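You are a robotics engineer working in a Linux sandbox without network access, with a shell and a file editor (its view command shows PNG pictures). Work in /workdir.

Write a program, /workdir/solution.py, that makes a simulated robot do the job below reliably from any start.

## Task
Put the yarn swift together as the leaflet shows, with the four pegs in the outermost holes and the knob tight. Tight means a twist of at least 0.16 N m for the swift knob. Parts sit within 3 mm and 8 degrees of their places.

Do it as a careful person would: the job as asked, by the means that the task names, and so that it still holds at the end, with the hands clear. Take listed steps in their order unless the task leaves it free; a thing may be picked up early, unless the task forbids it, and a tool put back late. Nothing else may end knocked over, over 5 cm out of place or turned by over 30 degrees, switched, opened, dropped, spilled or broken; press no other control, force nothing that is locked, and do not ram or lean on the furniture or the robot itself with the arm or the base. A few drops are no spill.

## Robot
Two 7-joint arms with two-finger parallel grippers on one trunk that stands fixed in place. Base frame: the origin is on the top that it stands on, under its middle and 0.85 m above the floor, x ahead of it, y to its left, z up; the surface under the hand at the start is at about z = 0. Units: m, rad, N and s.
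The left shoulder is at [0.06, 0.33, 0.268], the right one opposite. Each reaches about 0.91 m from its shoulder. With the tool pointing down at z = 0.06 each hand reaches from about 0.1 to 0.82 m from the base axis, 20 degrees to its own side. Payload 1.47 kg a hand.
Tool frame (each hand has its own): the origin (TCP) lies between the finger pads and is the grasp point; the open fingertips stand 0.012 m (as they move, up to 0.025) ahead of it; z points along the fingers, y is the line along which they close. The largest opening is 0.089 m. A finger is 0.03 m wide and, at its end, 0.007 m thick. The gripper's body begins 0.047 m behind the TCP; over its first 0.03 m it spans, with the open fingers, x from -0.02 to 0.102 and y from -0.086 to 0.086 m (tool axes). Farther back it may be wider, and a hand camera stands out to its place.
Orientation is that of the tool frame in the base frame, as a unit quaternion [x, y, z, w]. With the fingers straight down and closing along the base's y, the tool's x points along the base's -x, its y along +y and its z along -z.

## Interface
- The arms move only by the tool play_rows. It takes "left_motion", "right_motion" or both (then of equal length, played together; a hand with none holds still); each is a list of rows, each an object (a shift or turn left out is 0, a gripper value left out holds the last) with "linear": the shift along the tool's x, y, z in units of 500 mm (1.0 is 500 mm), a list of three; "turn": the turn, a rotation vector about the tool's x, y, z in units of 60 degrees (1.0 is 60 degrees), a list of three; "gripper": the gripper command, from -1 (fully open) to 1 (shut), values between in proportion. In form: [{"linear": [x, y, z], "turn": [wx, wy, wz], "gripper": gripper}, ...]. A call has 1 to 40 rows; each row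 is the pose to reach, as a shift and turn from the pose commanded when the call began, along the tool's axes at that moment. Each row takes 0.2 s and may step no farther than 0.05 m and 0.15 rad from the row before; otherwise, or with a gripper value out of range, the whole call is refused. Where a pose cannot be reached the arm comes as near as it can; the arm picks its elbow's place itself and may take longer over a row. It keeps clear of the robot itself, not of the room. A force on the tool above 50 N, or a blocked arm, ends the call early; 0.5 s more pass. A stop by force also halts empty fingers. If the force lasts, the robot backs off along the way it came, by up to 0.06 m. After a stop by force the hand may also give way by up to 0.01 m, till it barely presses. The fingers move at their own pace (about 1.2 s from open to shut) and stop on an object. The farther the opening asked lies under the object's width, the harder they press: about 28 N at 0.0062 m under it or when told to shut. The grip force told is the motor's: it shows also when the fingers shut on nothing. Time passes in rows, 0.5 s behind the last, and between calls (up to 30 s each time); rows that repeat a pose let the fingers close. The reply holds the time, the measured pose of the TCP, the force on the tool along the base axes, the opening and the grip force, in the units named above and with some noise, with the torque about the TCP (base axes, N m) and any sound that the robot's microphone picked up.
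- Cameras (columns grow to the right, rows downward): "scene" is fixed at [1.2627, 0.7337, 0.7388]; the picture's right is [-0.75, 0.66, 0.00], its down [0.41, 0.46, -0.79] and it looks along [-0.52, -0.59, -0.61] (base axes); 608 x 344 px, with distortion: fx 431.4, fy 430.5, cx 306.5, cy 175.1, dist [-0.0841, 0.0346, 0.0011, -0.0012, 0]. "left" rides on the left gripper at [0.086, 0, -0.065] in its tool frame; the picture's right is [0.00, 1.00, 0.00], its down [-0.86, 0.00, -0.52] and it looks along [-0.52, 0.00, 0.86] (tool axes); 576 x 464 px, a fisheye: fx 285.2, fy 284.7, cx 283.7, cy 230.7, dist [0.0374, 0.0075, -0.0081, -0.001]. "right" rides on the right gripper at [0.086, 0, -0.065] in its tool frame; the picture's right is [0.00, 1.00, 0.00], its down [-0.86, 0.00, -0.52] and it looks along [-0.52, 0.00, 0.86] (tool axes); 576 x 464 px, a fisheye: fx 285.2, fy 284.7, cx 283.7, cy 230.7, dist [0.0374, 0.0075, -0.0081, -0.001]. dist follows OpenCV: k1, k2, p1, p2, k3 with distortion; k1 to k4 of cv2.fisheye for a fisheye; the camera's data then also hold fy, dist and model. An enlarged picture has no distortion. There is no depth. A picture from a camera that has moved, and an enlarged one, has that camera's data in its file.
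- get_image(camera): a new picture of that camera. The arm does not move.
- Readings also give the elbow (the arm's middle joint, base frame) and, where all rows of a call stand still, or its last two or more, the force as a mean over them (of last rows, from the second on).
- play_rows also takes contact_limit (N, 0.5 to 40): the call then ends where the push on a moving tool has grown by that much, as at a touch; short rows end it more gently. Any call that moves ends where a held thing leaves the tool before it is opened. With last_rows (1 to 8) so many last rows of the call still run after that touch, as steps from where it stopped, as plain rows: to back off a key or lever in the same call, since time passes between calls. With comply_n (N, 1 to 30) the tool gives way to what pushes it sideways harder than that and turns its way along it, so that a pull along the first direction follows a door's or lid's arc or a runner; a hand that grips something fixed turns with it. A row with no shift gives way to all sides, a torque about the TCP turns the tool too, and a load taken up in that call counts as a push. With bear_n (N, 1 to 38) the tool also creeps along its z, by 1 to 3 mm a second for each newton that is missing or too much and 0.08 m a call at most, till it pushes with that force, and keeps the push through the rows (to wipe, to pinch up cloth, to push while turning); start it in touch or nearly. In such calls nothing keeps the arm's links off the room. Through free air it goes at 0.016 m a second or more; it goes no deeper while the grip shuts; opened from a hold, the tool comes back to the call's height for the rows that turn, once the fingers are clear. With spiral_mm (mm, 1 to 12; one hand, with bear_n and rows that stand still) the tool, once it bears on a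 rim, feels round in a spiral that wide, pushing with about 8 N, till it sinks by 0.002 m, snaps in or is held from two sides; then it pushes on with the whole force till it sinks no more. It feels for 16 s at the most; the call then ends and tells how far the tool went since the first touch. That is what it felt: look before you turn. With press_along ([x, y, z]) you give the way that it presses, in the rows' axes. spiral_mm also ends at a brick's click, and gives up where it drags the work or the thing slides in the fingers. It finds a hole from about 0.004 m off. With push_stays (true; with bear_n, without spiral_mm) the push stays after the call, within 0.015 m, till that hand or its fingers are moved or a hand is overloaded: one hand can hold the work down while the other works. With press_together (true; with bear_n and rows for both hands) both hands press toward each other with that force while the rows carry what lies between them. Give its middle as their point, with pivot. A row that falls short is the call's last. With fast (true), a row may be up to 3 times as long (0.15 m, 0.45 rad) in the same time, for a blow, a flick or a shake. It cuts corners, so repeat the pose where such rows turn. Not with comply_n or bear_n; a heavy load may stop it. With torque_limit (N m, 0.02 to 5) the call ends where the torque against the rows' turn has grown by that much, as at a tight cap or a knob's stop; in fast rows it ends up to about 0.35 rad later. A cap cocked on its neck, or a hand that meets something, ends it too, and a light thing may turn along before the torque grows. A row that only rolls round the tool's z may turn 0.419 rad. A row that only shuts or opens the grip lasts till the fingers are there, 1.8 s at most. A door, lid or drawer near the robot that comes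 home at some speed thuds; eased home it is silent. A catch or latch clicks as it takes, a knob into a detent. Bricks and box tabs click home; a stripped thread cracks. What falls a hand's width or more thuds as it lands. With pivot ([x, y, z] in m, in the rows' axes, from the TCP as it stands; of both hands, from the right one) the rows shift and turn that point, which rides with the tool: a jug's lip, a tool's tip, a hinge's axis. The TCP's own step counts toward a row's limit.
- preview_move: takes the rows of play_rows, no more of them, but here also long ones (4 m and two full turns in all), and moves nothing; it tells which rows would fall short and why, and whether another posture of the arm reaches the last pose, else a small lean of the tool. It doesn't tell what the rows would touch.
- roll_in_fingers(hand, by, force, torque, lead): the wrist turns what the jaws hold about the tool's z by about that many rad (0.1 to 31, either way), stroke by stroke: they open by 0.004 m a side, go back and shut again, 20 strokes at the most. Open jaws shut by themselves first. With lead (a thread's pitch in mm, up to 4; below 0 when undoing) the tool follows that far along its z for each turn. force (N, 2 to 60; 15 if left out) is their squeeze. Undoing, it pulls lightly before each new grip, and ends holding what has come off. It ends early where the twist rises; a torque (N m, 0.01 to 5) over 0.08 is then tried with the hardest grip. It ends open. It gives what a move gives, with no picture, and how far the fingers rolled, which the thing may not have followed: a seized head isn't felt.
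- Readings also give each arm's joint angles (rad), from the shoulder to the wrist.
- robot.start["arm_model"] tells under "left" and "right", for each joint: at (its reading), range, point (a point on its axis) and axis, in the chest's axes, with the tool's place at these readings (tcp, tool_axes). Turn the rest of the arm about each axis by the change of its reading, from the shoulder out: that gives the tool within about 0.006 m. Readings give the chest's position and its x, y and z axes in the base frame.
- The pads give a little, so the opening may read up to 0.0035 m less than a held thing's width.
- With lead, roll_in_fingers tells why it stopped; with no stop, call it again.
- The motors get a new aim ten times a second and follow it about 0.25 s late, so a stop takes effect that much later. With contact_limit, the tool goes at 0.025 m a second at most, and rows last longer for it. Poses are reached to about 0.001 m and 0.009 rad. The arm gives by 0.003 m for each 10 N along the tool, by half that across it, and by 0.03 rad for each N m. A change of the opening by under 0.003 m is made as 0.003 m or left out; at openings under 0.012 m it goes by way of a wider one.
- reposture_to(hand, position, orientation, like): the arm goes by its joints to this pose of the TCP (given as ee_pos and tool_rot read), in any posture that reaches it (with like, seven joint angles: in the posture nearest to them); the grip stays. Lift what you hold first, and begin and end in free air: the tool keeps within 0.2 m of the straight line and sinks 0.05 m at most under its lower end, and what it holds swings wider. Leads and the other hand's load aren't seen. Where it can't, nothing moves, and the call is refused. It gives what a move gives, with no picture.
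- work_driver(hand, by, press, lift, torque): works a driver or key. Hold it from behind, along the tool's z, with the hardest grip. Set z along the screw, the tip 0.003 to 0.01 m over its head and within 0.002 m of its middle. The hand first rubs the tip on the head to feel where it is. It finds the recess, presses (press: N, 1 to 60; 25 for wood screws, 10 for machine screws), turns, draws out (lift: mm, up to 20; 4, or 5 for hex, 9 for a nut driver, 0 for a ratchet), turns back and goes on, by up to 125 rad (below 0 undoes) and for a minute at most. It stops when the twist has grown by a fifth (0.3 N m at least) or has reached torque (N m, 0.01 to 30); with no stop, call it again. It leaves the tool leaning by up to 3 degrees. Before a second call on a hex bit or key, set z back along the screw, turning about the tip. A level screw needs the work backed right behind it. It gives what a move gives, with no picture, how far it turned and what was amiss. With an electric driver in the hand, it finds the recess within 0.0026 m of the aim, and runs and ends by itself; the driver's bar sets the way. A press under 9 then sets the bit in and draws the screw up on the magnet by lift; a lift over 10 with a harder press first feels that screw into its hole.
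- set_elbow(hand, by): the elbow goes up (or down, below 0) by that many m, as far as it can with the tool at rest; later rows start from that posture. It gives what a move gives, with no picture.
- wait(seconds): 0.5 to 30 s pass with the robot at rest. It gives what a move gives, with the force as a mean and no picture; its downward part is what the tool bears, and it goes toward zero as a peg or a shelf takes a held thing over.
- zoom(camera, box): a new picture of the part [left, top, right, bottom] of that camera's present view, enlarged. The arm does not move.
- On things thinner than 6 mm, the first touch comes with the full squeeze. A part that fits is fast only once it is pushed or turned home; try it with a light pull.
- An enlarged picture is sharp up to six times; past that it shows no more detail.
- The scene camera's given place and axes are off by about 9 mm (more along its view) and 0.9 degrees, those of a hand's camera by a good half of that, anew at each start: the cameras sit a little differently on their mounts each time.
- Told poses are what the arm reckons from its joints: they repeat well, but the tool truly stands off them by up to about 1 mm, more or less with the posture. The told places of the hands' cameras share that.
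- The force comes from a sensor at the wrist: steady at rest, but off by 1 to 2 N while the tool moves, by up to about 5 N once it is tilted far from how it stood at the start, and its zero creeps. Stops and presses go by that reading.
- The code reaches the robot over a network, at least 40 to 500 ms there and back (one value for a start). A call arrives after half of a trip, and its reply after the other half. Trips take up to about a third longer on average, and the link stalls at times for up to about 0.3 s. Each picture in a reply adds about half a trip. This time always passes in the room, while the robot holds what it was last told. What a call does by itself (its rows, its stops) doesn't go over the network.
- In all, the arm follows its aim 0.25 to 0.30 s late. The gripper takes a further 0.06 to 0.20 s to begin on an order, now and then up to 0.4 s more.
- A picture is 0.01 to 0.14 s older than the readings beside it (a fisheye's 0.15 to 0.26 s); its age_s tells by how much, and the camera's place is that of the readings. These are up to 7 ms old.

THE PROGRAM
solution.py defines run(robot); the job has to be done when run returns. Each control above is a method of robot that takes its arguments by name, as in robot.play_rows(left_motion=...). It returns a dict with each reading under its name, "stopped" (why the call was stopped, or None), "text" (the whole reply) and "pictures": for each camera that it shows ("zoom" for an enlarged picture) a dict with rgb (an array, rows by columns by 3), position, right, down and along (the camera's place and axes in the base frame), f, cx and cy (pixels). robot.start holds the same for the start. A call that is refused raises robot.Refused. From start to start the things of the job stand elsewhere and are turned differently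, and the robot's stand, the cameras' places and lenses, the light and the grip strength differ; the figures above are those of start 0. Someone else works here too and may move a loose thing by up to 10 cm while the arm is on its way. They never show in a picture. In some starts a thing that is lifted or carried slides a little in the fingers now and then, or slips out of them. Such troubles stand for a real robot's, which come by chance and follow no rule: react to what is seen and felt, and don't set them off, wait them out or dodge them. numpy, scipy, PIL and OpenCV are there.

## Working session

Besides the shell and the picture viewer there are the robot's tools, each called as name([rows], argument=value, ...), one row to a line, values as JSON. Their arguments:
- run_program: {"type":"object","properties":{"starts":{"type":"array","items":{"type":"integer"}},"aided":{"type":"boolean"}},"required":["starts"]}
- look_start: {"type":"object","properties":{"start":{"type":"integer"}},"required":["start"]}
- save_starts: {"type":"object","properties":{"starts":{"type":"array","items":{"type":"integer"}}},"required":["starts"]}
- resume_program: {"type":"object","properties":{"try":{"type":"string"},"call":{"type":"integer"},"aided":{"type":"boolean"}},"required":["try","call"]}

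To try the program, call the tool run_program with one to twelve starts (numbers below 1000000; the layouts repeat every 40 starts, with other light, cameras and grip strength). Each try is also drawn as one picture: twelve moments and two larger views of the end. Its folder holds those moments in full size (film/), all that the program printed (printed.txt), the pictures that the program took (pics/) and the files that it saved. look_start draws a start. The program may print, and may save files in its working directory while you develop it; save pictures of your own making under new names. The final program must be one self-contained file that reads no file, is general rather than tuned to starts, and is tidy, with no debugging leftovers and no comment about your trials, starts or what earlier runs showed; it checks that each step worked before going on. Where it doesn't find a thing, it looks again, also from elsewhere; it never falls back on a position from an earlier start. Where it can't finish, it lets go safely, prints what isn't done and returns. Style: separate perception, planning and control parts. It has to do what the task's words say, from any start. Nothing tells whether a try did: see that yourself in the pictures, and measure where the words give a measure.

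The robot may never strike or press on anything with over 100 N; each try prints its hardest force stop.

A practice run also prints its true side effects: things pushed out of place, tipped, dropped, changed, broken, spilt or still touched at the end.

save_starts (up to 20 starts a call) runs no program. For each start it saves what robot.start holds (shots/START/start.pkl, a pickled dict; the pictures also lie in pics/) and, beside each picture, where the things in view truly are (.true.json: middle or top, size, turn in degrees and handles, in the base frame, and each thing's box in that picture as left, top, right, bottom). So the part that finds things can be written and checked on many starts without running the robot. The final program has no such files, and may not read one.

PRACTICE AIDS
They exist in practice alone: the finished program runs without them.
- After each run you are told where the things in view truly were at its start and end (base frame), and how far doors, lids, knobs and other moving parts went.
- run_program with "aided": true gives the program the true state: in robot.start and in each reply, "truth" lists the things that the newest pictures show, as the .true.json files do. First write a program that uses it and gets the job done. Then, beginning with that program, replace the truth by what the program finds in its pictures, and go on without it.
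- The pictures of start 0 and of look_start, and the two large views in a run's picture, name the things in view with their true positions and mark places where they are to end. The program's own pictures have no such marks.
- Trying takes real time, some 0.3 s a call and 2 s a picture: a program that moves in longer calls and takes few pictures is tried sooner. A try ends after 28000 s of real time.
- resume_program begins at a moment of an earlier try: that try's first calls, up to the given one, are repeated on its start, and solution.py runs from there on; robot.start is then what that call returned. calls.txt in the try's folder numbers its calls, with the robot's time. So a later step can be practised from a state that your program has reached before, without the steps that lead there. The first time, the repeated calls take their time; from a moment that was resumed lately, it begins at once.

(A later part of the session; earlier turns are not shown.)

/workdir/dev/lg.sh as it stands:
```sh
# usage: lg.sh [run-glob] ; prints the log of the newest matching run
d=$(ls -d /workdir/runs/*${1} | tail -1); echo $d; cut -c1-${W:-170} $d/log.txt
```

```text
truly, parts that move: parcel scale tare button slides from 0 (shut) to 2 (open) mm: -0 at the start, -0 to -0 on the way, -0 at the end; eyelet press lever turns from 0 (shut) to 50 (open) degrees: -0 at the start, -0 to -0 on the way, -0 at the end; label printer power switch turns from -7 (shut) to 7 (open) degrees: -7 at the start, -7 to -7 on the way, -7 at the end; work table second drawer slides from 0 (shut) to 296 (open) mm: 0 at the start, 0 to 0 on the way, 0 at the end; eyelet press ram slides from 0 (shut) to 22 (open) mm: -0 at the start, -0 to -0 on the way, -0 at the end; label printer print button slides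 from 0 (shut) to 2 (open) mm: -0 at the start, -0 to -0 on the way, -0 at the end; work table third drawer slides from 0 (shut) to 296 (open) mm: 0 at the start, 0 to 0 on the way, 0 at the end; knitting machine needle ring turns from 0 (shut) to 360 (open) degrees: -0 at the start, -0 to -0 on the way, -0 at the end

start 56: the program ran to its end; ended at 788 s after 368 calls; force stops 0; side effects: none; picture: runs/019_start56/film.png
truly, at the start (base frame, m): swift arm middle [0.75, 0.282, 0.019], turned 180.0 degrees; swift arm middle [0.55, 0.34, 0.019], turned -180.0 degrees; nylon washer middle [0.748, 0.227, 0.014], turned 70.0 degrees; nylon washer middle [0.405, 0.112, 0.012], turned 159.0 degrees; swift peg middle [0.875, 0.187, 0.071], turned 180.0 degrees; swift peg middle [0.805, 0.187, 0.071], turned 180.0 degrees; swift peg middle [0.495, 0.187, 0.071], turned 180.0 degrees; swift peg middle [0.425, 0.187, 0.071], turned 180.0 degrees; swift knob middle [0.492, 0.291, 0.021], turned -78.0 degrees; eyelet press lever middle [0.17, 0.055, 0.299], turned to -0.0 degrees (shut 0.0, open 50.0); label printer power switch middle [0.44, -0.19, 0.073], turned to -7.0 degrees (shut -7.0, open 7.0); label printer print button middle [0.345, -0.19, 0.07], slid to -0.0 (shut 0.0, open 0.002); label printer lid middle [0.39, -0.266, 0.095], turned to -0.0 degrees (shut 0.0, open 100.0); eyelet press ram middle [0.17, 0.03, 0.109], slid to -0.0 (shut 0.0, open 0.022); label printer middle [0.39, -0.205, 0.034], turned -180.0 degrees; parcel scale tare button middle [0.555, -0.164, 0.019], slid to -0.0 (shut 0.0, open 0.002)
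truly, at the end (base frame, m): swift arm middle [0.651, 0.187, 0.074], turned -142.0 degrees; swift arm middle [0.651, 0.187, 0.074], turned 128.0 degrees; nylon washer middle [0.65, 0.187, 0.059], turned 83.0 degrees; nylon washer middle [0.65, 0.186, 0.089], turned -121.0 degrees; swift peg middle [0.763, 0.045, 0.122], turned 131.0 degrees; swift peg middle [0.794, 0.297, 0.123], turned -165.0 degrees; swift peg middle [0.509, 0.077, 0.124], turned -107.0 degrees; swift peg middle [0.539, 0.328, 0.125], turned -151.0 degrees; swift knob middle [0.65, 0.187, 0.106], turned -65.0 degrees; label printer lid middle [0.39, -0.266, 0.095], turned to -0.0 degrees (shut 0.0, open 100.0); swift kit board middle [0.65, 0.242, 0.016], turned 180.0 degrees; swift foot middle [0.65, 0.187, 0.058], turned 180.0 degrees; label printer plug middle [0.23, -0.399, 0.12], turned -180.0 degrees; label printer power switch middle [0.44, -0.19, 0.073], turned to -7.0 degrees (shut -7.0, open 7.0); label printer print button middle [0.345, -0.19, 0.07], slid to -0.0 (shut 0.0, open 0.002); label printer middle [0.39, -0.205, 0.034], turned -180.0 degrees
truly, parts that move: eyelet press lever turns from 0 (shut) to 50 (open) degrees: -0 at the start, -0 to -0 on the way, -0 at the end; label printer power switch turns from -7 (shut) to 7 (open) degrees: -7 at the start, -7 to -7 on the way, -7 at the end; label printer print button slides from 0 (shut) to 2 (open) mm: -0 at the start, -0 to -0 on the way, -0 at the end; label printer lid turns from 0 (shut) to 100 (open) degrees: -0 at the start, -0 to -0 on the way, -0 at the end; eyelet press ram slides from 0 (shut) to 22 (open) mm: -0 at the start, -0 to -0 on the way, -0 at the end; parcel scale tare button slides from 0 (shut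) to 2 (open) mm: -0 at the start, -0 to -0 on the way, -0 at the end

start 41: the program ran to its end; ended at 5127 s after 3295 calls; force stops 0; side effects: none; picture: runs/019_start41/film.png
truly, at the start (base frame, m): swift arm middle [0.75, 0.282, 0.019], turned 180.0 degrees; swift arm middle [0.55, 0.34, 0.019], turned -180.0 degrees; nylon washer middle [0.745, 0.157, 0.014], turned 180.0 degrees; nylon washer middle [0.42, 0.134, 0.014], turned -111.0 degrees; swift peg middle [0.875, 0.187, 0.071], turned 180.0 degrees; swift peg middle [0.805, 0.187, 0.071], turned 180.0 degrees; swift peg middle [0.495, 0.187, 0.071], turned 180.0 degrees; swift peg middle [0.425, 0.187, 0.071], turned 180.0 degrees; swift knob middle [0.36, 0.134, 0.021], turned 130.0 degrees; eyelet press lever middle [0.17, 0.055, 0.299], turned to -0.0 degrees (shut 0.0, open 50.0); label printer print button middle [0.345, -0.19, 0.07], slid to -0.0 (shut 0.0, open 0.002); label printer power switch middle [0.44, -0.19, 0.073], turned to -7.0 degrees (shut -7.0, open 7.0); label printer lid middle [0.39, -0.266, 0.095], turned to -0.0 degrees (shut 0.0, open 100.0); eyelet press ram middle [0.17, 0.03, 0.109], slid to -0.0 (shut 0.0, open 0.022); label printer middle [0.39, -0.205, 0.034], turned -180.0 degrees; parcel scale tare button middle [0.555, -0.164, 0.019], slid to -0.0 (shut 0.0, open 0.002)
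truly, at the end (base frame, m): swift arm middle [0.642, 0.203, 0.074], turned -150.0 degrees; swift arm middle [0.642, 0.203, 0.074], turned 120.0 degrees; nylon washer middle [0.641, 0.203, 0.059], turned -156.0 degrees; nylon washer middle [0.641, 0.203, 0.089], turned -118.0 degrees; swift peg middle [0.798, 0.294, 0.123], turned -166.0 degrees; swift peg middle [0.732, 0.047, 0.123], turned 147.0 degrees; swift peg middle [0.552, 0.359, 0.123], turned -151.0 degrees; swift peg middle [0.486, 0.113, 0.124], turned -167.0 degrees; swift knob middle [0.641, 0.203, 0.106], turned 126.0 degrees; label printer lid middle [0.39, -0.266, 0.095], turned to -0.0 degrees (shut 0.0, open 100.0); swift foot middle [0.641, 0.203, 0.058], turned -161.0 degrees; label printer plug middle [0.23, -0.399, 0.12], turned -180.0 degrees; swift kit board middle [0.648, 0.241, 0.016], turned 180.0 degrees; label printer power switch middle [0.44, -0.19, 0.073], turned to -7.0 degrees (shut -7.0, open 7.0); label printer print button middle [0.345, -0.19, 0.07], slid to -0.0 (shut 0.0, open 0.002); eyelet press lever middle [0.17, 0.055, 0.299], turned to -0.0 degrees (shut 0.0, open 50.0)
truly, parts that move: eyelet press lever turns from 0 (shut) to 50 (open) degrees: -0 at the start, -0 to -0 on the way, -0 at the end; label printer print button slides from 0 (shut) to 2 (open) mm: -0 at the start, -0 to -0 on the way, -0 at the end; label printer power switch turns from -7 (shut) to 7 (open) degrees: -7 at the start, -7 to -7 on the way, -7 at the end; label printer lid turns from 0 (shut) to 100 (open) degrees: -0 at the start, -0 to -0 on the way, -0 at the end; eyelet press ram slides from 0 (shut) to 22 (open) mm: -0 at the start, -0 to -0 on the way, -0 at the end; parcel scale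 tare button slides from 0 (shut) to 2 (open) mm: -0 at the start, -0 to -0 on the way, -0 at the end; work table second drawer slides from 0 (shut) to 296 (open) mm: 0 at the start, 0 to 0 on the way, 0 at the end; work table third drawer slides from 0 (shut) to 296 (open) mm: 0 at the start, 0 to 0 on the way, 0 at the end
Trying again: the washer did not go in.
Trying again: the washer did not go in.

start 45: the program ran to its end; ended at 3059 s after 1963 calls; force stops 0; side effects: none; picture: runs/019_start45/film.png
truly, at the start (base frame, m): swift arm middle [0.75, 0.282, 0.019], turned -180.0 degrees; swift arm middle [0.55, 0.34, 0.019], turned -180.0 degrees; nylon washer middle [0.745, 0.157, 0.014], turned 180.0 degrees; nylon washer middle [0.604, 0.427, 0.005], turned -72.0 degrees; swift peg middle [0.875, 0.187, 0.071], turned 180.0 degrees; swift peg middle [0.805, 0.187, 0.071], turned 180.0 degrees; swift peg middle [0.495, 0.187, 0.071], turned 180.0 degrees; swift peg middle [0.425, 0.187, 0.071], turned 180.0 degrees; swift knob middle [0.43, 0.145, 0.021], turned 174.0 degrees; eyelet press lever middle [0.17, 0.055, 0.299], turned to -0.0 degrees (shut 0.0, open 50.0); label printer power switch middle [0.44, -0.19, 0.073], turned to -7.0 degrees (shut -7.0, open 7.0); label printer print button middle [0.345, -0.19, 0.07], slid to -0.0 (shut 0.0, open 0.002); label printer lid middle [0.39, -0.266, 0.095], turned to -0.0 degrees (shut 0.0, open 100.0); eyelet press ram middle [0.17, 0.03, 0.109], slid to -0.0 (shut 0.0, open 0.022); label printer middle [0.39, -0.205, 0.034], turned -180.0 degrees; parcel scale tare button middle [0.555, -0.164, 0.019], slid to -0.0 (shut 0.0, open 0.002)
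truly, at the end (base frame, m): swift arm middle [0.654, 0.186, 0.074], turned 150.0 degrees; swift arm middle [0.548, 0.343, 0.019], turned 179.0 degrees; nylon washer middle [0.654, 0.185, 0.059], turned 157.0 degrees; nylon washer middle [0.604, 0.427, 0.005], turned -72.0 degrees; swift peg middle [0.876, 0.187, 0.071], turned -180.0 degrees; swift peg middle [0.806, 0.187, 0.071], turned -180.0 degrees; swift peg middle [0.496, 0.187, 0.071], turned -180.0 degrees; swift peg middle [0.426, 0.187, 0.071], turned -180.0 degrees; swift knob middle [0.431, 0.145, 0.021], turned 174.0 degrees; eyelet press lever middle [0.17, 0.055, 0.299], turned to -0.0 degrees (shut 0.0, open 50.0); swift kit board middle [0.651, 0.242, 0.016], turned -180.0 degrees; swift foot middle [0.654, 0.186, 0.058], turned -180.0 degrees; label printer power switch middle [0.44, -0.19, 0.073], turned to -7.0 degrees (shut -7.0, open 7.0); label printer print button middle [0.345, -0.19, 0.07], slid to -0.0 (shut 0.0, open 0.002); label printer lid middle [0.39, -0.266, 0.095], turned to -0.0 degrees (shut 0.0, open 100.0); eyelet press ram middle [0.17, 0.03, 0.109], slid to -0.0 (shut 0.0, open 0.022)
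truly, parts that move: eyelet press lever turns from 0 (shut) to 50 (open) degrees: -0 at the start, -0 to -0 on the way, -0 at the end; label printer power switch turns from -7 (shut) to 7 (open) degrees: -7 at the start, -7 to -7 on the way, -7 at the end; label printer print button slides from 0 (shut) to 2 (open) mm: -0 at the start, -0 to -0 on the way, -0 at the end; label printer lid turns from 0 (shut) to 100 (open) degrees: -0 at the start, -0 to -0 on the way, -0 at the end; eyelet press ram slides from 0 (shut) to 22 (open) mm: -0 at the start, -0 to -0 on the way, -0 at the end; parcel scale tare button slides from 0 (shut) to 2 (open) mm: -0 at the start, -0 to -0 on the way, -0 at the end
Trying again: the part slipped out of the fingers.
Trying again: the arm with the notch down did not go in.
Trying again: the arm with the notch down did not go in.
Trying again: the arm with the notch down did not go in.
Trying again: the arm with the notch down did not go in.
Trying again: the arm with the notch down did not go in.
Trying again: the arm with the notch down did not go in.
Trying again: the arm with the notch down did not go in.
Trying again: the arm with the notch down did not go in.
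Stopped, since the arm with the notch down could not be put in its place. Not done: upper arm, upper washer, knob, peg, peg, peg, peg.

start 47: the program ran to its end; ended at 641 s after 339 calls; force stops 0; side effects: none; picture: runs/019_start47/film.png
truly, at the start (base frame, m): swift arm middle [0.75, 0.282, 0.019], turned -180.0 degrees; swift arm middle [0.55, 0.34, 0.019], turned -180.0 degrees; nylon washer middle [0.745, 0.157, 0.014], turned 180.0 degrees; nylon washer middle [0.567, 0.43, 0.005], turned -106.0 degrees; swift peg middle [0.875, 0.187, 0.071], turned 180.0 degrees; swift peg middle [0.805, 0.187, 0.071], turned 180.0 degrees; swift peg middle [0.495, 0.187, 0.071], turned 180.0 degrees; swift peg middle [0.425, 0.187, 0.071], turned 180.0 degrees; swift knob middle [0.485, 0.25, 0.021], turned -73.0 degrees; label printer power switch middle [0.44, -0.19, 0.073], turned to -7.0 degrees (shut -7.0, open 7.0); parcel scale tare button middle [0.555, -0.164, 0.019], slid to -0.0 (shut 0.0, open 0.002); label printer print button middle [0.345, -0.19, 0.07], slid to -0.0 (shut 0.0, open 0.002); label printer lid middle [0.39, -0.266, 0.095], turned to -0.0 degrees (shut 0.0, open 100.0); label printer middle [0.39, -0.205, 0.034], turned -180.0 degrees; parcel scale middle [0.61, -0.25, 0.009], turned 180.0 degrees; swift foot middle [0.65, 0.187, 0.058], turned -180.0 degrees
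truly, at the end (base frame, m): swift arm middle [0.65, 0.186, 0.074], turned -143.0 degrees; swift arm middle [0.65, 0.187, 0.074], turned 127.0 degrees; nylon washer middle [0.65, 0.186, 0.059], turned 155.0 degrees; nylon washer middle [0.649, 0.187, 0.089], turned -109.0 degrees; swift peg middle [0.757, 0.042, 0.123], turned 132.0 degrees; swift peg middle [0.794, 0.294, 0.123], turned -165.0 degrees; swift peg middle [0.506, 0.079, 0.124], turned 179.0 degrees; swift peg middle [0.543, 0.331, 0.123], turned -137.0 degrees; swift knob middle [0.65, 0.187, 0.106], turned -2.0 degrees; label printer lid middle [0.39, -0.266, 0.095], turned to -0.0 degrees (shut 0.0, open 100.0); swift kit board middle [0.65, 0.242, 0.016], turned 180.0 degrees; swift foot middle [0.65, 0.187, 0.058], turned 180.0 degrees; label printer plug middle [0.23, -0.399, 0.12], turned -180.0 degrees; label printer power switch middle [0.44, -0.19, 0.073], turned to -7.0 degrees (shut -7.0, open 7.0); label printer print button middle [0.345, -0.19, 0.07], slid to -0.0 (shut 0.0, open 0.002); label printer middle [0.39, -0.205, 0.034], turned -180.0 degrees
truly, parts that move: label printer power switch turns from -7 (shut) to 7 (open) degrees: -7 at the start, -7 to -7 on the way, -7 at the end; parcel scale tare button slides from 0 (shut) to 2 (open) mm: -0 at the start, -0 to -0 on the way, -0 at the end; label printer print button slides from 0 (shut) to 2 (open) mm: -0 at the start, -0 to -0 on the way, -0 at the end; label printer lid turns from 0 (shut) to 100 (open) degrees: -0 at the start, -0 to -0 on the way, -0 at the end; eyelet press lever turns from 0 (shut) to 50 (open) degrees: -0 at the start, -0 to -0 on the way, -0 at the end; eyelet press ram slides from 0 (shut) to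 22 (open) mm: -0 at the start, -0 to -0 on the way, -0 at the end; work table second drawer slides from 0 (shut) to 296 (open) mm: 0 at the start, 0 to 0 on the way, 0 at the end; work table third drawer slides from 0 (shut) to 296 (open) mm: 0 at the start, 0 to 0 on the way, 0 at the end

start 49: the program ran to its end; ended at 632 s after 326 calls; force stops 0; side effects: none; picture: runs/019_start49/film.png
truly, at the start (base frame, m): swift arm middle [0.75, 0.282, 0.019], turned 180.0 degrees; swift arm middle [0.55, 0.34, 0.019], turned -180.0 degrees; nylon washer middle [0.751, 0.229, 0.014], turned -150.0 degrees; nylon washer middle [0.477, 0.428, 0.005], turned 132.0 degrees; swift peg middle [0.875, 0.187, 0.071], turned 180.0 degrees; swift peg middle [0.805, 0.187, 0.071], turned 180.0 degrees; swift peg middle [0.495, 0.187, 0.071], turned 180.0 degrees; swift peg middle [0.425, 0.187, 0.071], turned 180.0 degrees; swift knob middle [0.336, 0.178, 0.021], turned 23.0 degrees; label printer power switch middle [0.44, -0.19, 0.073], turned to -7.0 degrees (shut -7.0, open 7.0); label printer print button middle [0.345, -0.19, 0.07], slid to -0.0 (shut 0.0, open 0.002); label printer lid middle [0.39, -0.266, 0.095], turned to -0.0 degrees (shut 0.0, open 100.0); parcel scale tare button middle [0.555, -0.164, 0.019], slid to -0.0 (shut 0.0, open 0.002); label printer middle [0.39, -0.205, 0.034], turned -180.0 degrees; eyelet press lever middle [0.17, 0.055, 0.299], turned to -0.0 degrees (shut 0.0, open 50.0); parcel scale middle [0.61, -0.25, 0.009], turned 180.0 degrees
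truly, at the end (base frame, m): swift arm middle [0.65, 0.187, 0.074], turned -143.0 degrees; swift arm middle [0.65, 0.187, 0.074], turned 126.0 degrees; nylon washer middle [0.65, 0.187, 0.059], turned -125.0 degrees; nylon washer middle [0.649, 0.187, 0.089], turned 78.0 degrees; swift peg middle [0.757, 0.042, 0.123], turned 131.0 degrees; swift peg middle [0.794, 0.295, 0.123], turned -165.0 degrees; swift peg middle [0.506, 0.079, 0.124], turned -119.0 degrees; swift peg middle [0.543, 0.332, 0.123], turned -150.0 degrees; swift knob middle [0.65, 0.187, 0.106], turned 179.0 degrees; label printer lid middle [0.39, -0.266, 0.095], turned to -0.0 degrees (shut 0.0, open 100.0); swift kit board middle [0.65, 0.242, 0.016], turned 180.0 degrees; swift foot middle [0.65, 0.187, 0.058], turned 180.0 degrees; label printer plug middle [0.23, -0.399, 0.12], turned -180.0 degrees; label printer power switch middle [0.44, -0.19, 0.073], turned to -7.0 degrees (shut -7.0, open 7.0); label printer print button middle [0.345, -0.19, 0.07], slid to -0.0 (shut 0.0, open 0.002); label printer middle [0.39, -0.205, 0.034], turned -180.0 degrees
truly, parts that move: label printer power switch turns from -7 (shut) to 7 (open) degrees: -7 at the start, -7 to -7 on the way, -7 at the end; label printer print button slides from 0 (shut) to 2 (open) mm: -0 at the start, -0 to -0 on the way, -0 at the end; label printer lid turns from 0 (shut) to 100 (open) degrees: -0 at the start, -0 to -0 on the way, -0 at the end; parcel scale tare button slides from 0 (shut) to 2 (open) mm: -0 at the start, -0 to -0 on the way, -0 at the end; eyelet press lever turns from 0 (shut) to 50 (open) degrees: -0 at the start, -0 to -0 on the way, -0 at the end; work table second drawer slides from 0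 (shut) to 296 (open) mm: 0 at the start, 0 to 0 on the way, 0 at the end; eyelet press ram slides from 0 (shut) to 22 (open) mm: -0 at the start, -0 to -0 on the way, -0 at the end
```

```bash
cd /workdir
W=140 sh dev/lg.sh 019_start42 | awk '/install === arm with the notch down/{p=1} p' | grep -vE 'line_up|route' | sed 's/stopped in row.*changed/STOP/; s/stopped in row.*/STOP/' | sed -n 1,48p
```

```text
  139  install === arm with the notch down (515.6 339.1 19.3) yaw -0.1 tilt 0.0
  139   pick -> l (516 339 45) yaw -0 lean 0 cost 4.7 q [-1.2   0.31  1.21  2.24 -0.4   0.83 -2.87]
  139     pick -> l (516 339 45) yaw -0 lean 0 cost 4.7 q [-1.2   0.31  1.21  2.24 -0.4   0.83 -2.87]
  144      . repo l [0.5155, 0.3387, 0.1697] F [0.1, 0.2, 0.1] w 0.0376  dq 0.01  
  147      f60 p35 notch down sup 0.79 (514.9 340.2 19.5) yaw -0.2 tilt 0.0 d [-0.7  1.1  0.2] err [-35.1   0.2   0.5]
  147      f61 p35 notch down sup 0.79 (514.9 340.2 19.6) yaw -0.2 tilt 0.3 d [0.  0.  0.1] err [-35.1   0.2   0.6]
  154     . play l [0.5148, 0.3404, 0.0452] F [-0.1, 0.0, 0.1] w 0.0429   
  154     f62 p36 notch down sup 0.55 (514.8 339.9 19.2) yaw -0.1 tilt 0.0 d [-0.1 -0.2 -0.3] err [-35.2  -0.1   0.2]
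  155     pick -> l (515 340 45) yaw -0 lean 0 cost 4.6 q [-1.21  0.32  1.22  2.24 -0.41  0.83 -2.87]
  159      f63 p37 notch down sup 0.78 (514.8 340.0 19.4) yaw -0.2 tilt 0.0 d [-0.  -0.2 -0.2] err [-35.2  -0.    0.4]
  159      f64 p37 notch down sup 0.78 (514.9 340.0 19.5) yaw -0.2 tilt 0.2 d [0.  0.  0.1] err [-35.1  -0.    0.5]
  165     . play l [0.5152, 0.3402, 0.0442] F [0.1, 0.1, 0.1] w 0.0429   
  165     f65 p38 notch down sup 0.55 (514.6 340.0 19.2) yaw -0.1 tilt 0.0 d [-0.3  0.1 -0.2] err [-35.4   0.    0.2]
  169      f66 p39 notch down sup 0.54 (513.9 340.0 49.0) yaw -0.2 tilt 0.4 d [-0.2 -0.1 -0.5] err [-35.1  -0.   -0. ]
  169      f67 p39 notch down sup 0.57 (504.1 340.0 49.0) yaw -0.2 tilt 0.5 d [-10.   -0.1  -0.5] err [-44.9   0.   -0. ]
  169    measure_hold -> hold [ 0.61 -0.   24.94] pitch -0.3
  169    put -> l (649 187 109) yaw -240 lean -0 cost 3.3 q [-0.12  0.56  0.47  1.5  -0.27  1.15 -0.66]
  169    lookout -> [-59.33 -47.42  57.  ]
  175     . repo l [0.5899, 0.1401, 0.2103] F [0.2, 0.1, -1.5] w 0.0299  dq 0.02  
  178      f68 p40 notch down sup 0.35 (590.4 139.7 140.9) yaw 119.7 tilt 0.2 d [ 0.  -0.  -0.2] err [ 17.4 -30.3  -0.1]
  178      f69 p40 notch down sup 0.39 (591.5 137.8 140.7) yaw 119.7 tilt 0.1 d [ 1.1 -1.9 -0.4] err [ 18.5 -32.2  -0.3]
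  178    measure_hold -> hold [ 0.61 -0.   24.94] pitch -0.3
  178     f70 p41 foot sup 0.89 (649.9 186.7 9.0) yaw 0.0 tilt 0.0 d [ 0.3 -0.3  0.2] err [-0.1 -0.3 -0. ]
  178     f71 p42 e notch up sup 0.87 (651.0 186.7 73.9) yaw 29.6 tilt 0.1 d [0.4 0.  0.2] err [-0.  -0.3 -0.1]
  192      . play l [0.6497, 0.1866, 0.1421] F [-0.2, -0.2, 0.3] w 0.0299  STOP  
  194      . play l [0.6496, 0.1867, 0.1421] F [-0.3, 0.0, 1.0] w 0.0299  STOP  
  194    lower -> short 32.7
  207      . play l [0.6505, 0.1856, 0.1421] F [-0.6, 0.3, 0.3] w 0.0299  STOP 
  209      . play l [0.6501, 0.1853, 0.1421] F [-0.6, 0.2, 0.7] w 0.0299  STOP  
  209    lower -> short 32.7
  215      . play l [0.6495, 0.1886, 0.1421] F [-0.5, 0.2, 0.3] w 0.0299  STOP  
  217      . play l [0.6494, 0.1887, 0.1421] F [-0.6, 0.2, 0.7] w 0.0299  STOP  
  217    lower -> short 32.7
  219    put -> l (650 187 109) yaw -240 lean -0 cost 2.8 q [-0.12  0.56  0.47  1.5  -0.27  1.15 -0.66]
  219    lookout -> [-89.9   6.5  57. ]
  222      f72 p43 notch down sup 0.43 (560.6 193.8 141.4) yaw 119.3 tilt 0.1 d [ 0.1 -0.  -0.2] err [ 17.6 -30.2   0.4]
  222      f73 p43 notch down sup 0.43 (560.7 193.7 141.4) yaw 119.3 tilt 0.1 d [ 0.1 -0.1 -0.2] err [ 17.7 -30.3   0.4]
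  222    measure_hold -> hold [ 0.61 -0.   24.94] pitch -0.3
  222     f74 p44 foot sup 0.95 (649.9 187.0 8.6) yaw 0.0 tilt 0.0 d [-0.   0.3 -0.4] err [-0.1  0.  -0.4]
  222     f75 p45 e notch up sup 0.86 (651.0 186.8 73.9) yaw 29.6 tilt 0.1 d [-0.   0.1 -0. ] err [-0.  -0.2 -0.1]
  233      . play l [0.6503, 0.1875, 0.1421] F [0.1, -0.2, 0.3] w 0.0299  STOP  
  234      . play l [0.6502, 0.1876, 0.1421] F [-0.3, 0.1, 0.7] w 0.0299  STOP  
  234    lower -> short 33.1
  240      . play l [0.6506, 0.1856, 0.1422] F [-0.2, 0.0, 0.4] w 0.0299  STOP  
  242      . play l [0.651, 0.1854, 0.1422] F [-0.3, 0.1, 1.0] w 0.0299  STOP  
  242    lower -> short 33.2
  255      . play l [0.6522, 0.1871, 0.142] F [0.0, 0.0, 0.2] w 0.0299  STOP  
  257      . play l [0.652, 0.1872, 0.142] F [-0.2, 0.1, 0.8] w 0.0299  STOP  
```

```bash
cd /workdir && F='s/stopped in row.*changed/STOP/; s/stopped in row[^:]*://; s/the force on the tool.*/STOP/'; W=140 sh dev/lg.sh 019_start42 | awk '/install === arm with the notch down/{p=1} p' | grep -E 'put_back|check_swift|!!|search|install|heard|left the|hold ->' | sed "$F" | uniq -f1 | head -30;  echo; W=150 sh dev/lg.sh 019_start45 | awk '/install === arm with the notch up/{p=1} p' | grep -vE 'line_up|lookout|put ->' | sed "$F" | sed -n 1,62p
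```

```text
  139  install === arm with the notch down (515.6 339.1 19.3) yaw -0.1 tilt 0.0
  169    measure_hold -> hold [ 0.61 -0.   24.94] pitch -0.3
  531   put !! Trouble the arm with the notch down did not go in
  534    measure_hold -> hold [ 0.61 -0.   24.94] pitch -0.3
  842   put !! Trouble the arm with the notch down did not go in
  842   put_back 
  865   check_swift 
  898     . play l [0.5152, 0.3403, 0.0752] F [1.2, 0.5, 0.4] w 0.0   the held thing left the tool;  
  898   take !! Slipped the part slipped out of the fingers
  898   search arm with the notch down
  904   search -> (549.8 340.4 19.3) yaw -180.0 tilt 0.0
  920    measure_hold -> hold [-0.72 -0.1  25.85] pitch 0.1
  929    measure_hold -> hold [-0.49 -0.06 25.72] pitch 0.0
  952  install === washer (393.2 114.4 12.1) yaw 0.1 tilt 32.3
  986    measure_hold -> hold [ 9.51  0.06 21.62] pitch -22.1
  994    measure_hold -> hold [ 9.61  0.03 21.52] pitch -22.2
  997    measure_hold -> hold [ 9.66  0.04 21.47] pitch -22.2
 1001    measure_hold -> hold [ 9.62  0.02 21.56] pitch -22.5
 1001   put !! Trouble the washer did not go in
 1004    measure_hold -> hold [ 9.66  0.03 21.48] pitch -22.3
 1008    measure_hold -> hold [ 9.66  0.04 21.48] pitch -22.2
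 1012    measure_hold -> hold [ 9.61  0.02 21.58] pitch -22.4
 1012   put !! Trouble the washer did not go in
 1012   put_back 
 1038   check_swift 
 1044    search foot
 1099    search !! Impossible the foot was lost
 1099   check_swift !! Impossible the foot was lost
 1099  install !! Impossible the foot was lost

   90  install === arm with the notch up (750.7 283.2 19.0) yaw -180.0 tilt 0.0
   90   pick -> l (751 283 34) yaw -180 lean 0 cost 4.9 q [-0.18  1.    0.49  0.97 -0.43  1.26  0.24]
   90     pick -> l (751 283 34) yaw -180 lean 0 cost 4.9 q [-0.18  1.    0.49  0.97 -0.43  1.26  0.24]
   90     route -> cost 1.1 z 0.17/0.17 to (751 283 104) yaw -180 lean 0
  111      . repo l [0.7508, 0.2837, 0.1695] F [0.2, 0.2, -0.2] w 0.0425  dq 0.01  
  115      f146 p40 e notch up sup 1.00 (750.3 282.9 18.9) yaw -180.0 tilt 0.0 d [-0.4 -0.3 -0.2] err [ 0.3  0.9 -0.1]
  121     . play l [0.7502, 0.2833, 0.0348] F [0.0, -0.2, -0.3] w 0.0425   
  121     f147 p41 e notch up sup 0.97 (750.1 282.8 19.0) yaw -180.0 tilt 0.0 d [-0.1 -0.1  0.1] err [ 0.1  0.8 -0. ]
  126      f148 p42 e notch up sup 0.97 (750.1 283.8 48.6) yaw 179.9 tilt 0.2 d [0.  0.1 0.1] err [ 0.1  0.8 -0.4]
  126      f149 p42 e notch up sup 0.97 (750.2 283.8 48.6) yaw 179.9 tilt 0.2 d [0.  0.1 0.1] err [ 0.2  0.8 -0.4]
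  126    measure_hold -> hold [ 0.08 -0.14 15.65] pitch 0.0
  126    route -> cost 1.5 z 0.21/0.21 to (612 122 169) yaw -210 lean 0
  128     . play l [0.749, 0.2832, 0.1797] F [-0.2, 0.0, -0.8] w 0.0   the held thing left the tool;  
  128   put !! Slipped the part slipped out of the fingers
  128   search arm with the notch up
  128    route -> cost 0.3 z 0.18/0.23 to (713 303 231) yaw -210 lean 30
  130     . repo l [0.7123, 0.3023, 0.2301] F [-0.3, 0.5, -0.4] w 0.0  dq 0.04  
  134     f150 p43 e notch up sup 1.00 (751.2 283.3 18.9) yaw -0.1 tilt 0.0 d [ 0.1  0.1 -0.1] err [ 0.2  0.3 -0.1]
  134   search -> (751.2 283.3 18.9) yaw -0.1 tilt 0.0
  134   pick -> l (751 283 34) yaw -180 lean 0 cost 5.1 q [-0.18  1.    0.5   0.96 -0.43  1.27  0.24]
  134     pick -> l (751 283 34) yaw -180 lean 0 cost 5.1 q [-0.18  1.    0.5   0.96 -0.43  1.27  0.24]
  134     route -> cost 0.3 z 0.23/0.10 to (751 283 104) yaw -180 lean 0
  137      . repo l [0.7514, 0.2833, 0.104] F [0.0, 0.0, -0.2] w 0.0889  dq 0.05  
  141      f151 p44 e notch up sup 1.00 (751.7 283.4 18.9) yaw -0.0 tilt 0.0 d [ 0.5  0.1 -0. ] err [ 0.7  0.4 -0.1]
  151     . play l [0.7517, 0.2832, 0.0341] F [0.0, 0.2, -0.1] w 0.0431   
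  151     f152 p45 e notch up sup 0.95 (751.3 283.6 19.0) yaw 0.0 tilt 0.1 d [-0.4  0.2  0.1] err [ 0.3  0.6 -0. ]
  156      f153 p46 e notch up sup 0.93 (751.3 283.5 48.9) yaw -179.8 tilt 0.2 d [-0.   0.1  0.1] err [ 0.3  0.5 -0.1]
  156      f154 p46 e notch up sup 0.93 (751.3 283.5 48.9) yaw -179.8 tilt 0.2 d [-0.   0.1  0.1] err [ 0.3  0.5 -0.1]
  156    measure_hold -> hold [-0.08 -0.09 15.23] pitch -0.2
  156    route -> cost 1.5 z 0.21/0.21 to (613 122 169) yaw -210 lean -0
  160     . repo l [0.6124, 0.1226, 0.2104] F [0.2, 0.1, -1.7] w 0.0299  dq 0.01  
  163      f155 p47 e notch up sup 0.77 (613.5 121.6 152.8) yaw 149.6 tilt 0.2 d [0.1 0.  0.1] err [ 0.5  0.6 -0.2]
  163      f156 p47 e notch up sup 0.86 (613.6 121.5 152.8) yaw 149.6 tilt 0.2 d [ 0.3 -0.1  0. ] err [ 0.6  0.5 -0.2]
  163    measure_hold -> hold [ 0.23 -0.17 15.2 ] pitch 0.1
  163     f157 p48 foot sup 0.96 (650.2 187.8 8.6) yaw 0.0 tilt 0.0 d [-0.   0.5 -0.2] err [ 0.2  0.8 -0.4]
  180      . play l [0.6498, 0.1876, 0.0904] F [0.1, 0.1, -1.4] w 0.0299   
  180    lower -> short 0.1
  185     f158 p49 e notch up sup 0.98 (650.0 187.8 73.9) yaw 150.3 tilt 0.1 d [-0.2  0.   0.4] err [ 0.   0.8 -0.1]
  185     f159 p49 e notch up sup 0.98 (650.1 187.8 74.0) yaw 150.3 tilt 0.1 d [-0.1  0.  -8.6] err [ 0.1  0.8 -0. ]
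  185     f160 p49 e notch up sup 0.39 (649.2 186.3 89.7) yaw 150.1 tilt 0.4 d [-1.  -1.5 -1.9] err [-0.8 -0.7 15.7]
  185     f161 p49 e notch up sup 0.36 (649.2 186.2 90.2) yaw 150.1 tilt 0.6 d [ -1.   -1.6 -10.3] err [-0.8 -0.8 16.2]
  185     f162 p49 e notch up sup 0.19 (650.3 187.9 110.4) yaw 149.9 tilt 0.0 d [0.1 0.1 0.8] err [ 0.3  0.9 36.4]
  185     f163 p49 e notch up sup 0.19 (650.4 187.6 103.4) yaw 147.7 tilt 0.1 d [  0.2  -0.1 -15.1] err [ 0.4  0.6 29.4]
  185   find_on_seat -> True True [-0.17  0.04  0.36]
  185  install === arm with the notch down (585.7 341.2 19.1) yaw -180.0 tilt 0.0
  185   pick -> l (586 341 44) yaw -180 lean 0 cost 4.6 q [-0.84  0.49  0.91  1.95 -0.48  0.93  0.31]
  185     pick -> l (586 341 44) yaw -180 lean 0 cost 4.6 q [-0.84  0.49  0.91  1.95 -0.48  0.93  0.31]
  185     route -> cost 0.9 z 0.17/0.17 to (586 341 114) yaw -180 lean 0
  189      . repo l [0.5854, 0.3411, 0.1698] F [-0.2, -0.1, 0.0] w 0.0376  dq 0.04  
  193      f164 p50 notch down sup 0.78 (585.1 340.7 19.1) yaw -179.9 tilt 0.0 d [-0.5 -0.5  0. ] err [35.1  0.7  0.1]
  193      f165 p50 notch down sup 0.78 (585.1 340.7 19.2) yaw -179.9 tilt 0.1 d [-0.   0.   0.1] err [35.1  0.7  0.2]
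  201     . play l [0.5855, 0.3412, 0.0443] F [0.0, 0.0, -0.4] w 0.0429   
  201     f166 p51 notch down sup 0.52 (585.1 340.7 18.9) yaw -179.9 tilt 0.0 d [-0.   0.  -0.2] err [35.1  0.7 -0.1]
  203     pick -> l (585 341 44) yaw -180 lean 0 cost 4.4 q [-0.84  0.49  0.91  1.96 -0.48  0.93  0.31]
  203     route -> cost -1.0 straight to (585 341 114) yaw -180 lean 0
  206      f167 p52 notch down sup 0.77 (585.4 340.7 18.9) yaw -180.0 tilt 0.0 d [ 0.3 -0.  -0.2] err [35.4  0.7 -0.1]
  206      f168 p52 notch down sup 0.77 (585.4 340.7 19.1) yaw -180.0 tilt 0.1 d [-0.   0.   0.2] err [35.4  0.7  0.1]
  212     . play l [0.586, 0.3416, 0.0443] F [0.1, 0.1, -0.1] w 0.0429   
  212     f169 p53 notch down sup 0.53 (585.3 340.6 18.9) yaw -180.0 tilt 0.0 d [-0.1 -0.1  0. ] err [35.3  0.6 -0.1]
  217      f170 p54 notch down sup 0.49 (584.9 341.3 48.2) yaw -179.9 tilt 0.0 d [-0.1  0.1  0. ] err [34.9  0.3  0.2]
  217      f171 p54 notch down sup 0.50 (575.9 341.3 48.3) yaw -179.9 tilt 0.1 d [-9.1  0.1  0.1] err [25.9  0.3  0.3]
  217    measure_hold -> hold [-0.65  0.   25.69] pitch 0.1
```

```bash
cd /workdir && F='s/stopped in row.*changed/STOP/; s/stopped in row[^:]*://; s/the force on the tool.*/STOP/'; W=150 sh dev/lg.sh 019_start42 | awk '$1>=904 && $1<=995' | grep -vE 'line_up|put ->|sup 0.[0-3]' | sed "$F" | uniq -f2 | head -48
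```

```text
  904     f100 p64 notch down sup 0.96 (549.8 340.4 19.3) yaw -180.0 tilt 0.0 d [-0.7 -1.9  0.3] err [-0.2 -0.6  0.3]
  904   search -> (549.8 340.4 19.3) yaw -180.0 tilt 0.0
  904   pick -> l (550 340 45) yaw 0 lean 0 cost 4.8 q [-0.96  0.38  0.99  2.11 -0.41  0.86 -2.87]
  904     route -> cost 0.0 z 0.22/0.11 to (550 340 115) yaw 0 lean 0
  907      . repo l [0.5494, 0.3406, 0.1143] F [0.9, 0.7, 0.4] w 0.0889  dq 0.03  
  910      f101 p65 notch down sup 1.00 (549.6 340.7 19.4) yaw -180.0 tilt 0.0 d [-0.2  0.3  0.2] err [-0.4 -0.3  0.4]
  916     . play l [0.5495, 0.3405, 0.0446] F [1.2, 0.7, 0.6] w 0.0436   
  916     f102 p66 notch down sup 1.00 (550.0 340.6 19.3) yaw -180.0 tilt 0.0 d [ 0.4 -0.  -0.1] err [ 0.  -0.4  0.3]
  920      f103 p67 notch down sup 0.99 (550.5 340.5 48.6) yaw 0.0 tilt 0.3 d [ 0.3 -0.1 -0.2] err [ 0.5  0.5 -0.4]
  920      f104 p67 notch down sup 0.99 (550.6 340.5 48.5) yaw -0.0 tilt 0.3 d [ 0.4 -0.1 -0.3] err [ 0.6  0.5 -0.5]
  920    measure_hold -> hold [-0.72 -0.1  25.85] pitch 0.1
  920    lookout -> [-59.34 -47.41  57.  ]
  920    route -> cost 2.1 z 0.21/0.21 to (592 139 167) yaw -240 lean 0
  926     . repo l [0.5921, 0.1392, 0.2097] F [1.2, 1.0, -1.0] w 0.0299  dq 0.02  
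  929      f105 p68 notch down sup 0.83 (591.4 139.7 141.6) yaw 119.8 tilt 0.2 d [ 0.1 -0.2  0.1] err [ 0.4 -0.3 -0.4]
  929      f106 p68 notch down sup 0.82 (591.4 139.6 141.7) yaw 119.7 tilt 0.2 d [ 0.1 -0.3  0.2] err [ 0.4 -0.4 -0.3]
  929    measure_hold -> hold [-0.49 -0.06 25.72] pitch 0.0
  929     f107 p69 foot sup 0.90 (651.1 186.6 9.0) yaw 0.0 tilt 0.0 d [-0.  -0.5  0. ] err [ 0.1 -0.4 -0. ]
  929     f108 p70 e notch up sup 0.86 (652.1 186.5 73.9) yaw 29.5 tilt 0.0 d [-0.1  0.2 -0.2] err [ 0.1 -0.5 -0.1]
  948      . play l [0.651, 0.1856, 0.11] F [1.3, 1.1, -1.0] w 0.0299   
  948    lower -> short -0.2
  952     f109 p71 notch down sup 0.88 (651.4 186.4 74.0) yaw 119.5 tilt 0.1 d [ 0.3 -0.2  0.1] err [0.4 0.4 0. ]
  952     f110 p71 notch down sup 0.88 (651.4 186.4 74.2) yaw 119.5 tilt 0.1 d [ 0.3 -0.2 -8.8] err [0.4 0.4 0.2]
  952   find_on_seat -> True True [ 0.25 -0.2   0.08]
  952  install === washer (393.2 114.4 12.1) yaw 0.1 tilt 32.3
  952   pick -> l (394 101 32) yaw -64 lean 6 cost 6.8 q [-0.7   0.23  1.49  2.41 -0.71  0.88 -2.94]
  952     route -> cost 1.4 z 0.17/0.17 to (381 86 99) yaw -64 lean 6
  952     parking -> r (390 -330 370) yaw -45 lean 0 cost 0.1 q [ 0.63 -0.56 -0.44  2.09 -0.23  1.57 -2.11]
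  952     route -> cost 0.6 z 0.29/0.37 to (390 -330 370) yaw -45 lean 0
  964      . repo r [0.3908, -0.3292, 0.3699] F [-0.4, -0.1, -0.3] w 0.0889  dq 0.01  
  968      . repo l [0.3806, 0.0859, 0.1699] F [1.5, 1.0, 0.6] w 0.0376  dq 0.03  
  972      f115 p72 washer sup 1.00 (395.9 113.2 12.8) yaw -0.0 tilt 29.6 d [ 2.7 -1.1  0.7] err [ 0.9  0.2 -0.2]
  982     . play l [0.3959, 0.1004, 0.0332] F [1.4, 1.1, 0.6] w 0.0469   
  982     f116 p73 washer sup 0.93 (395.4 112.9 12.9) yaw 0.0 tilt 29.7 d [-0.5 -0.3  0.1] err [ 0.4 -0.1 -0.1]
  986      f117 p74 washer sup 0.85 (396.1 113.5 42.4) yaw -56.1 tilt 29.9 d [ 0.1 -0.1 -0.1] err [ 0.1 -0.5  0.4]
  986    measure_hold -> hold [ 9.51  0.06 21.62] pitch -22.1
  986    lookout -> [ 0.  0. 37.]
  986    route -> cost 114.0 z 0.06/0.30 to (652 187 151) yaw 30 lean -22
  986    sidestep -> l (381 75 63) yaw -63 lean 4 cost 0.3 q [-0.59  0.59  1.4   2.39 -1.1   1.   -2.66]
  988    route -> cost 114.8 z 0.06/0.30 to (652 187 151) yaw 30 lean -22
  990     . repo l [0.6517, 0.1874, 0.2996] F [1.1, 0.1, 0.1] w 0.0332  dq 0.02  
  994      f119 p75 washer sup 0.91 (650.8 186.7 127.6) yaw 29.7 tilt 0.1 d [-0.1 -0.1  0.1] err [-0.2 -0.3  0.6]
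  994      f120 p75 washer sup 0.91 (650.8 186.7 127.7) yaw 29.7 tilt 0.1 d [-0.1 -0.1  0.1] err [-0.2 -0.3  0.7]
  994    measure_hold -> hold [ 9.61  0.03 21.52] pitch -22.2
  994    lookout -> [-39.67 -30.44  37.  ]
  994    route -> cost -1.0 straight to (612 157 151) yaw 38 lean -22
```

View /workdir/runs/019_start42/film.png

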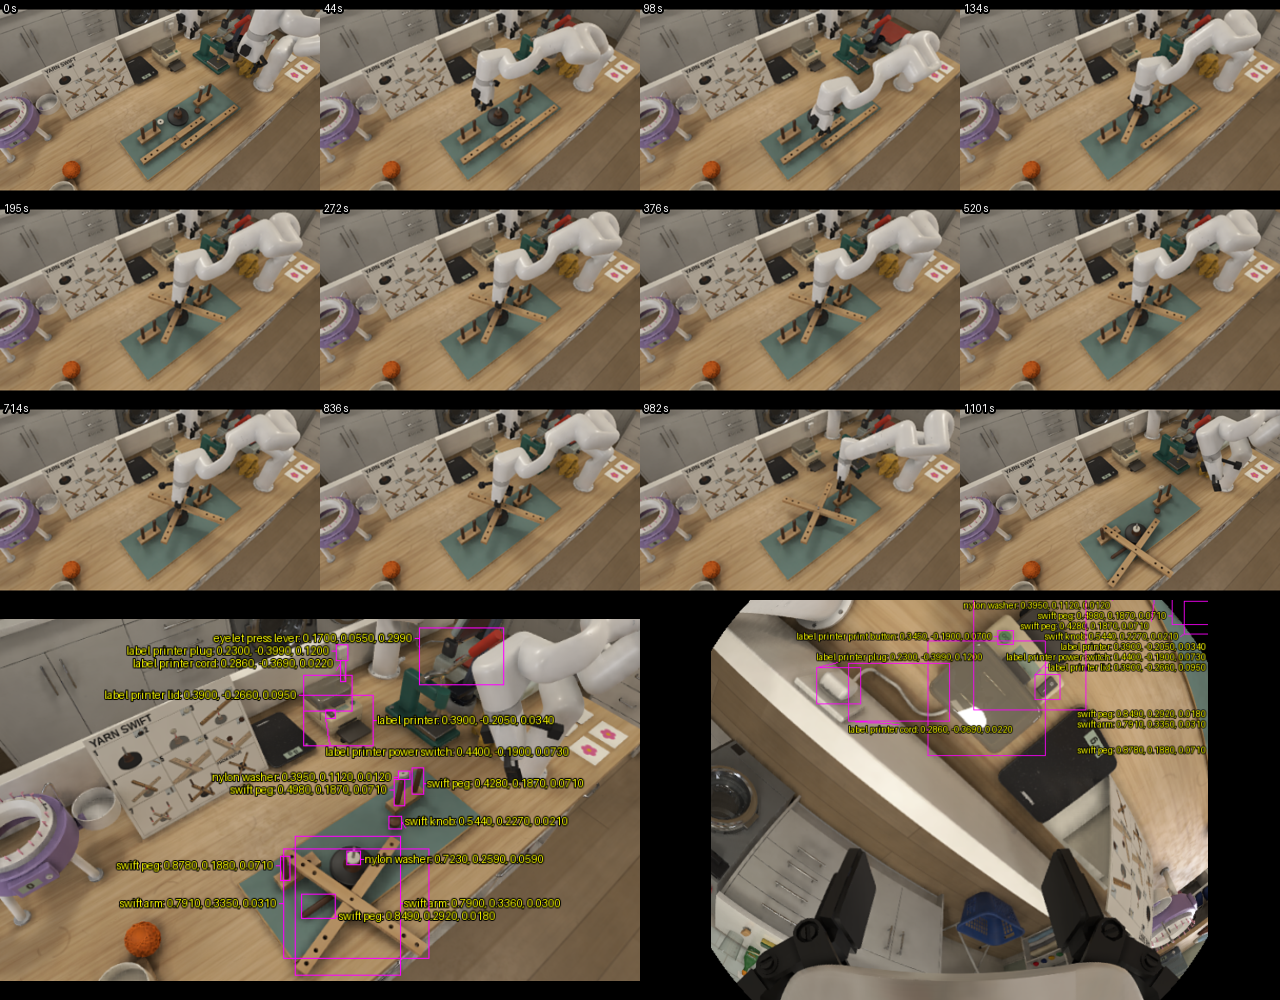

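```bash
cd /workdir && F='s/stopped in row.*changed/STOP/; s/stopped in row[^:]*://; s/the force on the tool.*/STOP/'; W=150 sh dev/lg.sh 019_start44 | awk '/install === knob/{p=1} p' | grep -E 'pick|route|REFUSED|repo|parking|search' | uniq -f1 | sed "$F" | head -22; for s in 43 46; do echo; W=150 sh dev/lg.sh 019_start$s | grep -B7 -E '(hover|put) !! Trouble the hand did not' | grep -vE ' f[0-9]' | sed "$F" | uniq -f1 | head -16; done; grep -ho 'route -> cost [0-9]*' runs/019*/log.txt | awk '$4>12{print $4}' | sort -n | uniq -c | tr '\n' ';'
```

```text
  534   pick -> None
  534     pick -> None
  534   search knob
  534    route -> cost 1.2 z 0.25/0.25 to (377 -360 214) yaw -90 lean 30
  551     . repo r [0.3774, -0.3604, 0.2496] F [-2.0, 0.5, 2.0] w 0.0424  dq 0.01  
  555    route -> cost 0.0 z 0.21/0.21 to (403 -561 214) yaw -150 lean 15
  564     . repo r [0.4035, -0.5614, 0.214] F [-0.1, 0.2, 0.8] w 0.0888  dq 0.02  
  566    route -> cost 1.2 z 0.25/0.25 to (320 -160 199) yaw 0 lean 30
  576     . repo r [0.3202, -0.1589, 0.2497] F [-0.9, -0.8, 0.5] w 0.0888  dq 0.02  
  578    route -> cost 0.3 z 0.20/0.21 to (175 8 214) yaw 30 lean 15
  585     . repo r [0.1739, 0.0081, 0.214] F [-0.2, -0.8, 0.0] w 0.0888  dq 0.05  
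  586    route -> cost 1.0 z 0.21/0.22 to (420 -134 224) yaw -120 lean 15
  594     . repo r [0.4198, -0.1341, 0.2241] F [-0.5, 0.2, 1.0] w 0.0888  dq 0.06  
  595    route -> cost 0.6 z 0.22/0.23 to (259 -476 233) yaw 30 lean 0
  605     . repo r [0.259, -0.4762, 0.2327] F [0.2, -0.4, 0.6] w 0.0888  dq 0.04  
  606    route -> cost 0.3 z 0.23/0.22 to (611 -388 223) yaw -180 lean 30
  615     . repo r [0.6108, -0.3881, 0.2228] F [1.0, 0.1, 0.2] w 0.0888  dq 0.02  
  616    route -> cost 0.4 z 0.22/0.22 to (391 -653 224) yaw 60 lean 15
  628     . repo r [0.3906, -0.6536, 0.2234] F [0.6, -0.9, -0.2] w 0.0888  dq 0.01  
  629    route -> cost 0.7 z 0.22/0.25 to (158 48 253) yaw -120 lean 0
  645     . repo r [0.1572, 0.0473, 0.2526] F [-0.2, -0.6, 0.3] w 0.0888  dq 0.09  
  646    route -> cost 36.7 z 0.30/0.30 to (-35 -182 253) yaw -30 lean 0

  112    measure_hold -> hold [ 0.23 -0.08 15.83] pitch -0.0
  112    put -> l (328 -238 91) yaw -247 lean -0 cost 2.4 q [ 0.83  0.64  0.41  1.41 -0.27  1.15  0.1 ]
  112    lookout -> [69.29 28.71 78.  ]
  112    route -> cost 8.3 z 0.36/0.36 to (397 -209 169) yaw -247 lean -0
  112    parking -> r (225 -616 370) yaw 90 lean 0 cost 1.8 q [-0.37 -0.57 -0.47  2.09 -0.25  1.58  0.79]
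  112    route -> cost 0.0 z 0.37/0.37 to (225 -616 370) yaw 90 lean 0
  116     . repo r [0.2258, -0.6157, 0.3696] F [0.2, 0.1, 0.0] w 0.0887  dq 0.02  
  118   put !! Trouble the hand did not get there: None

  126   pick -> l (164 -209 35) yaw -45 lean 0 cost 11.1 q [ 0.83  0.48  0.62  1.87 -0.35  0.9  -2.31]
  126     pick -> l (164 -209 35) yaw -45 lean 0 cost 11.1 q [ 0.83  0.48  0.62  1.87 -0.35  0.9  -2.31]
  126     route -> cost 3.9 z 0.36/0.36 to (164 -209 105) yaw -45 lean 0
  126     parking -> r (225 -616 370) yaw 90 lean 0 cost 1.8 q [-0.37 -0.57 -0.47  2.09 -0.25  1.58  0.79]
  126     route -> cost 0.0 z 0.37/0.37 to (225 -616 370) yaw 90 lean 0
  130      . repo r [0.2256, -0.6152, 0.3701] F [0.1, 0.1, -0.2] w 0.0887  dq 0.02  
  134      . repo l [0.1645, -0.2092, 0.3599] F [0.0, -0.2, 0.0] w 0.0883  dq 0.05  
  136    hover !! Trouble the hand did not get there: None
--
  139     . repo l [0.1945, -0.1887, 0.2285] F [0.8, 0.7, -2.2] w 0.0883  dq 0.01  
  140   search -> (189.9 -235.1 19.5) yaw 134.8 tilt 0.0
  140   pick -> l (190 -235 35) yaw -225 lean 0 cost 11.4 q [ 0.86  0.58  0.58  1.72 -0.37  0.96  0.79]
  140     pick -> l (190 -235 35) yaw -225 lean 0 cost 11.4 q [ 0.86  0.58  0.58  1.72 -0.37  0.96  0.79]
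  140     route -> cost 3.0 z 0.30/0.30 to (190 -235 105) yaw -225 lean 0
  146      . repo l [0.1905, -0.2355, 0.3004] F [0.1, -0.3, -0.5] w 0.0883  dq 0.01  
  148    hover !! Trouble the hand did not get there: None
      1 21;      1 29;      1 32;      1 33;      1 36;      2 114;
```

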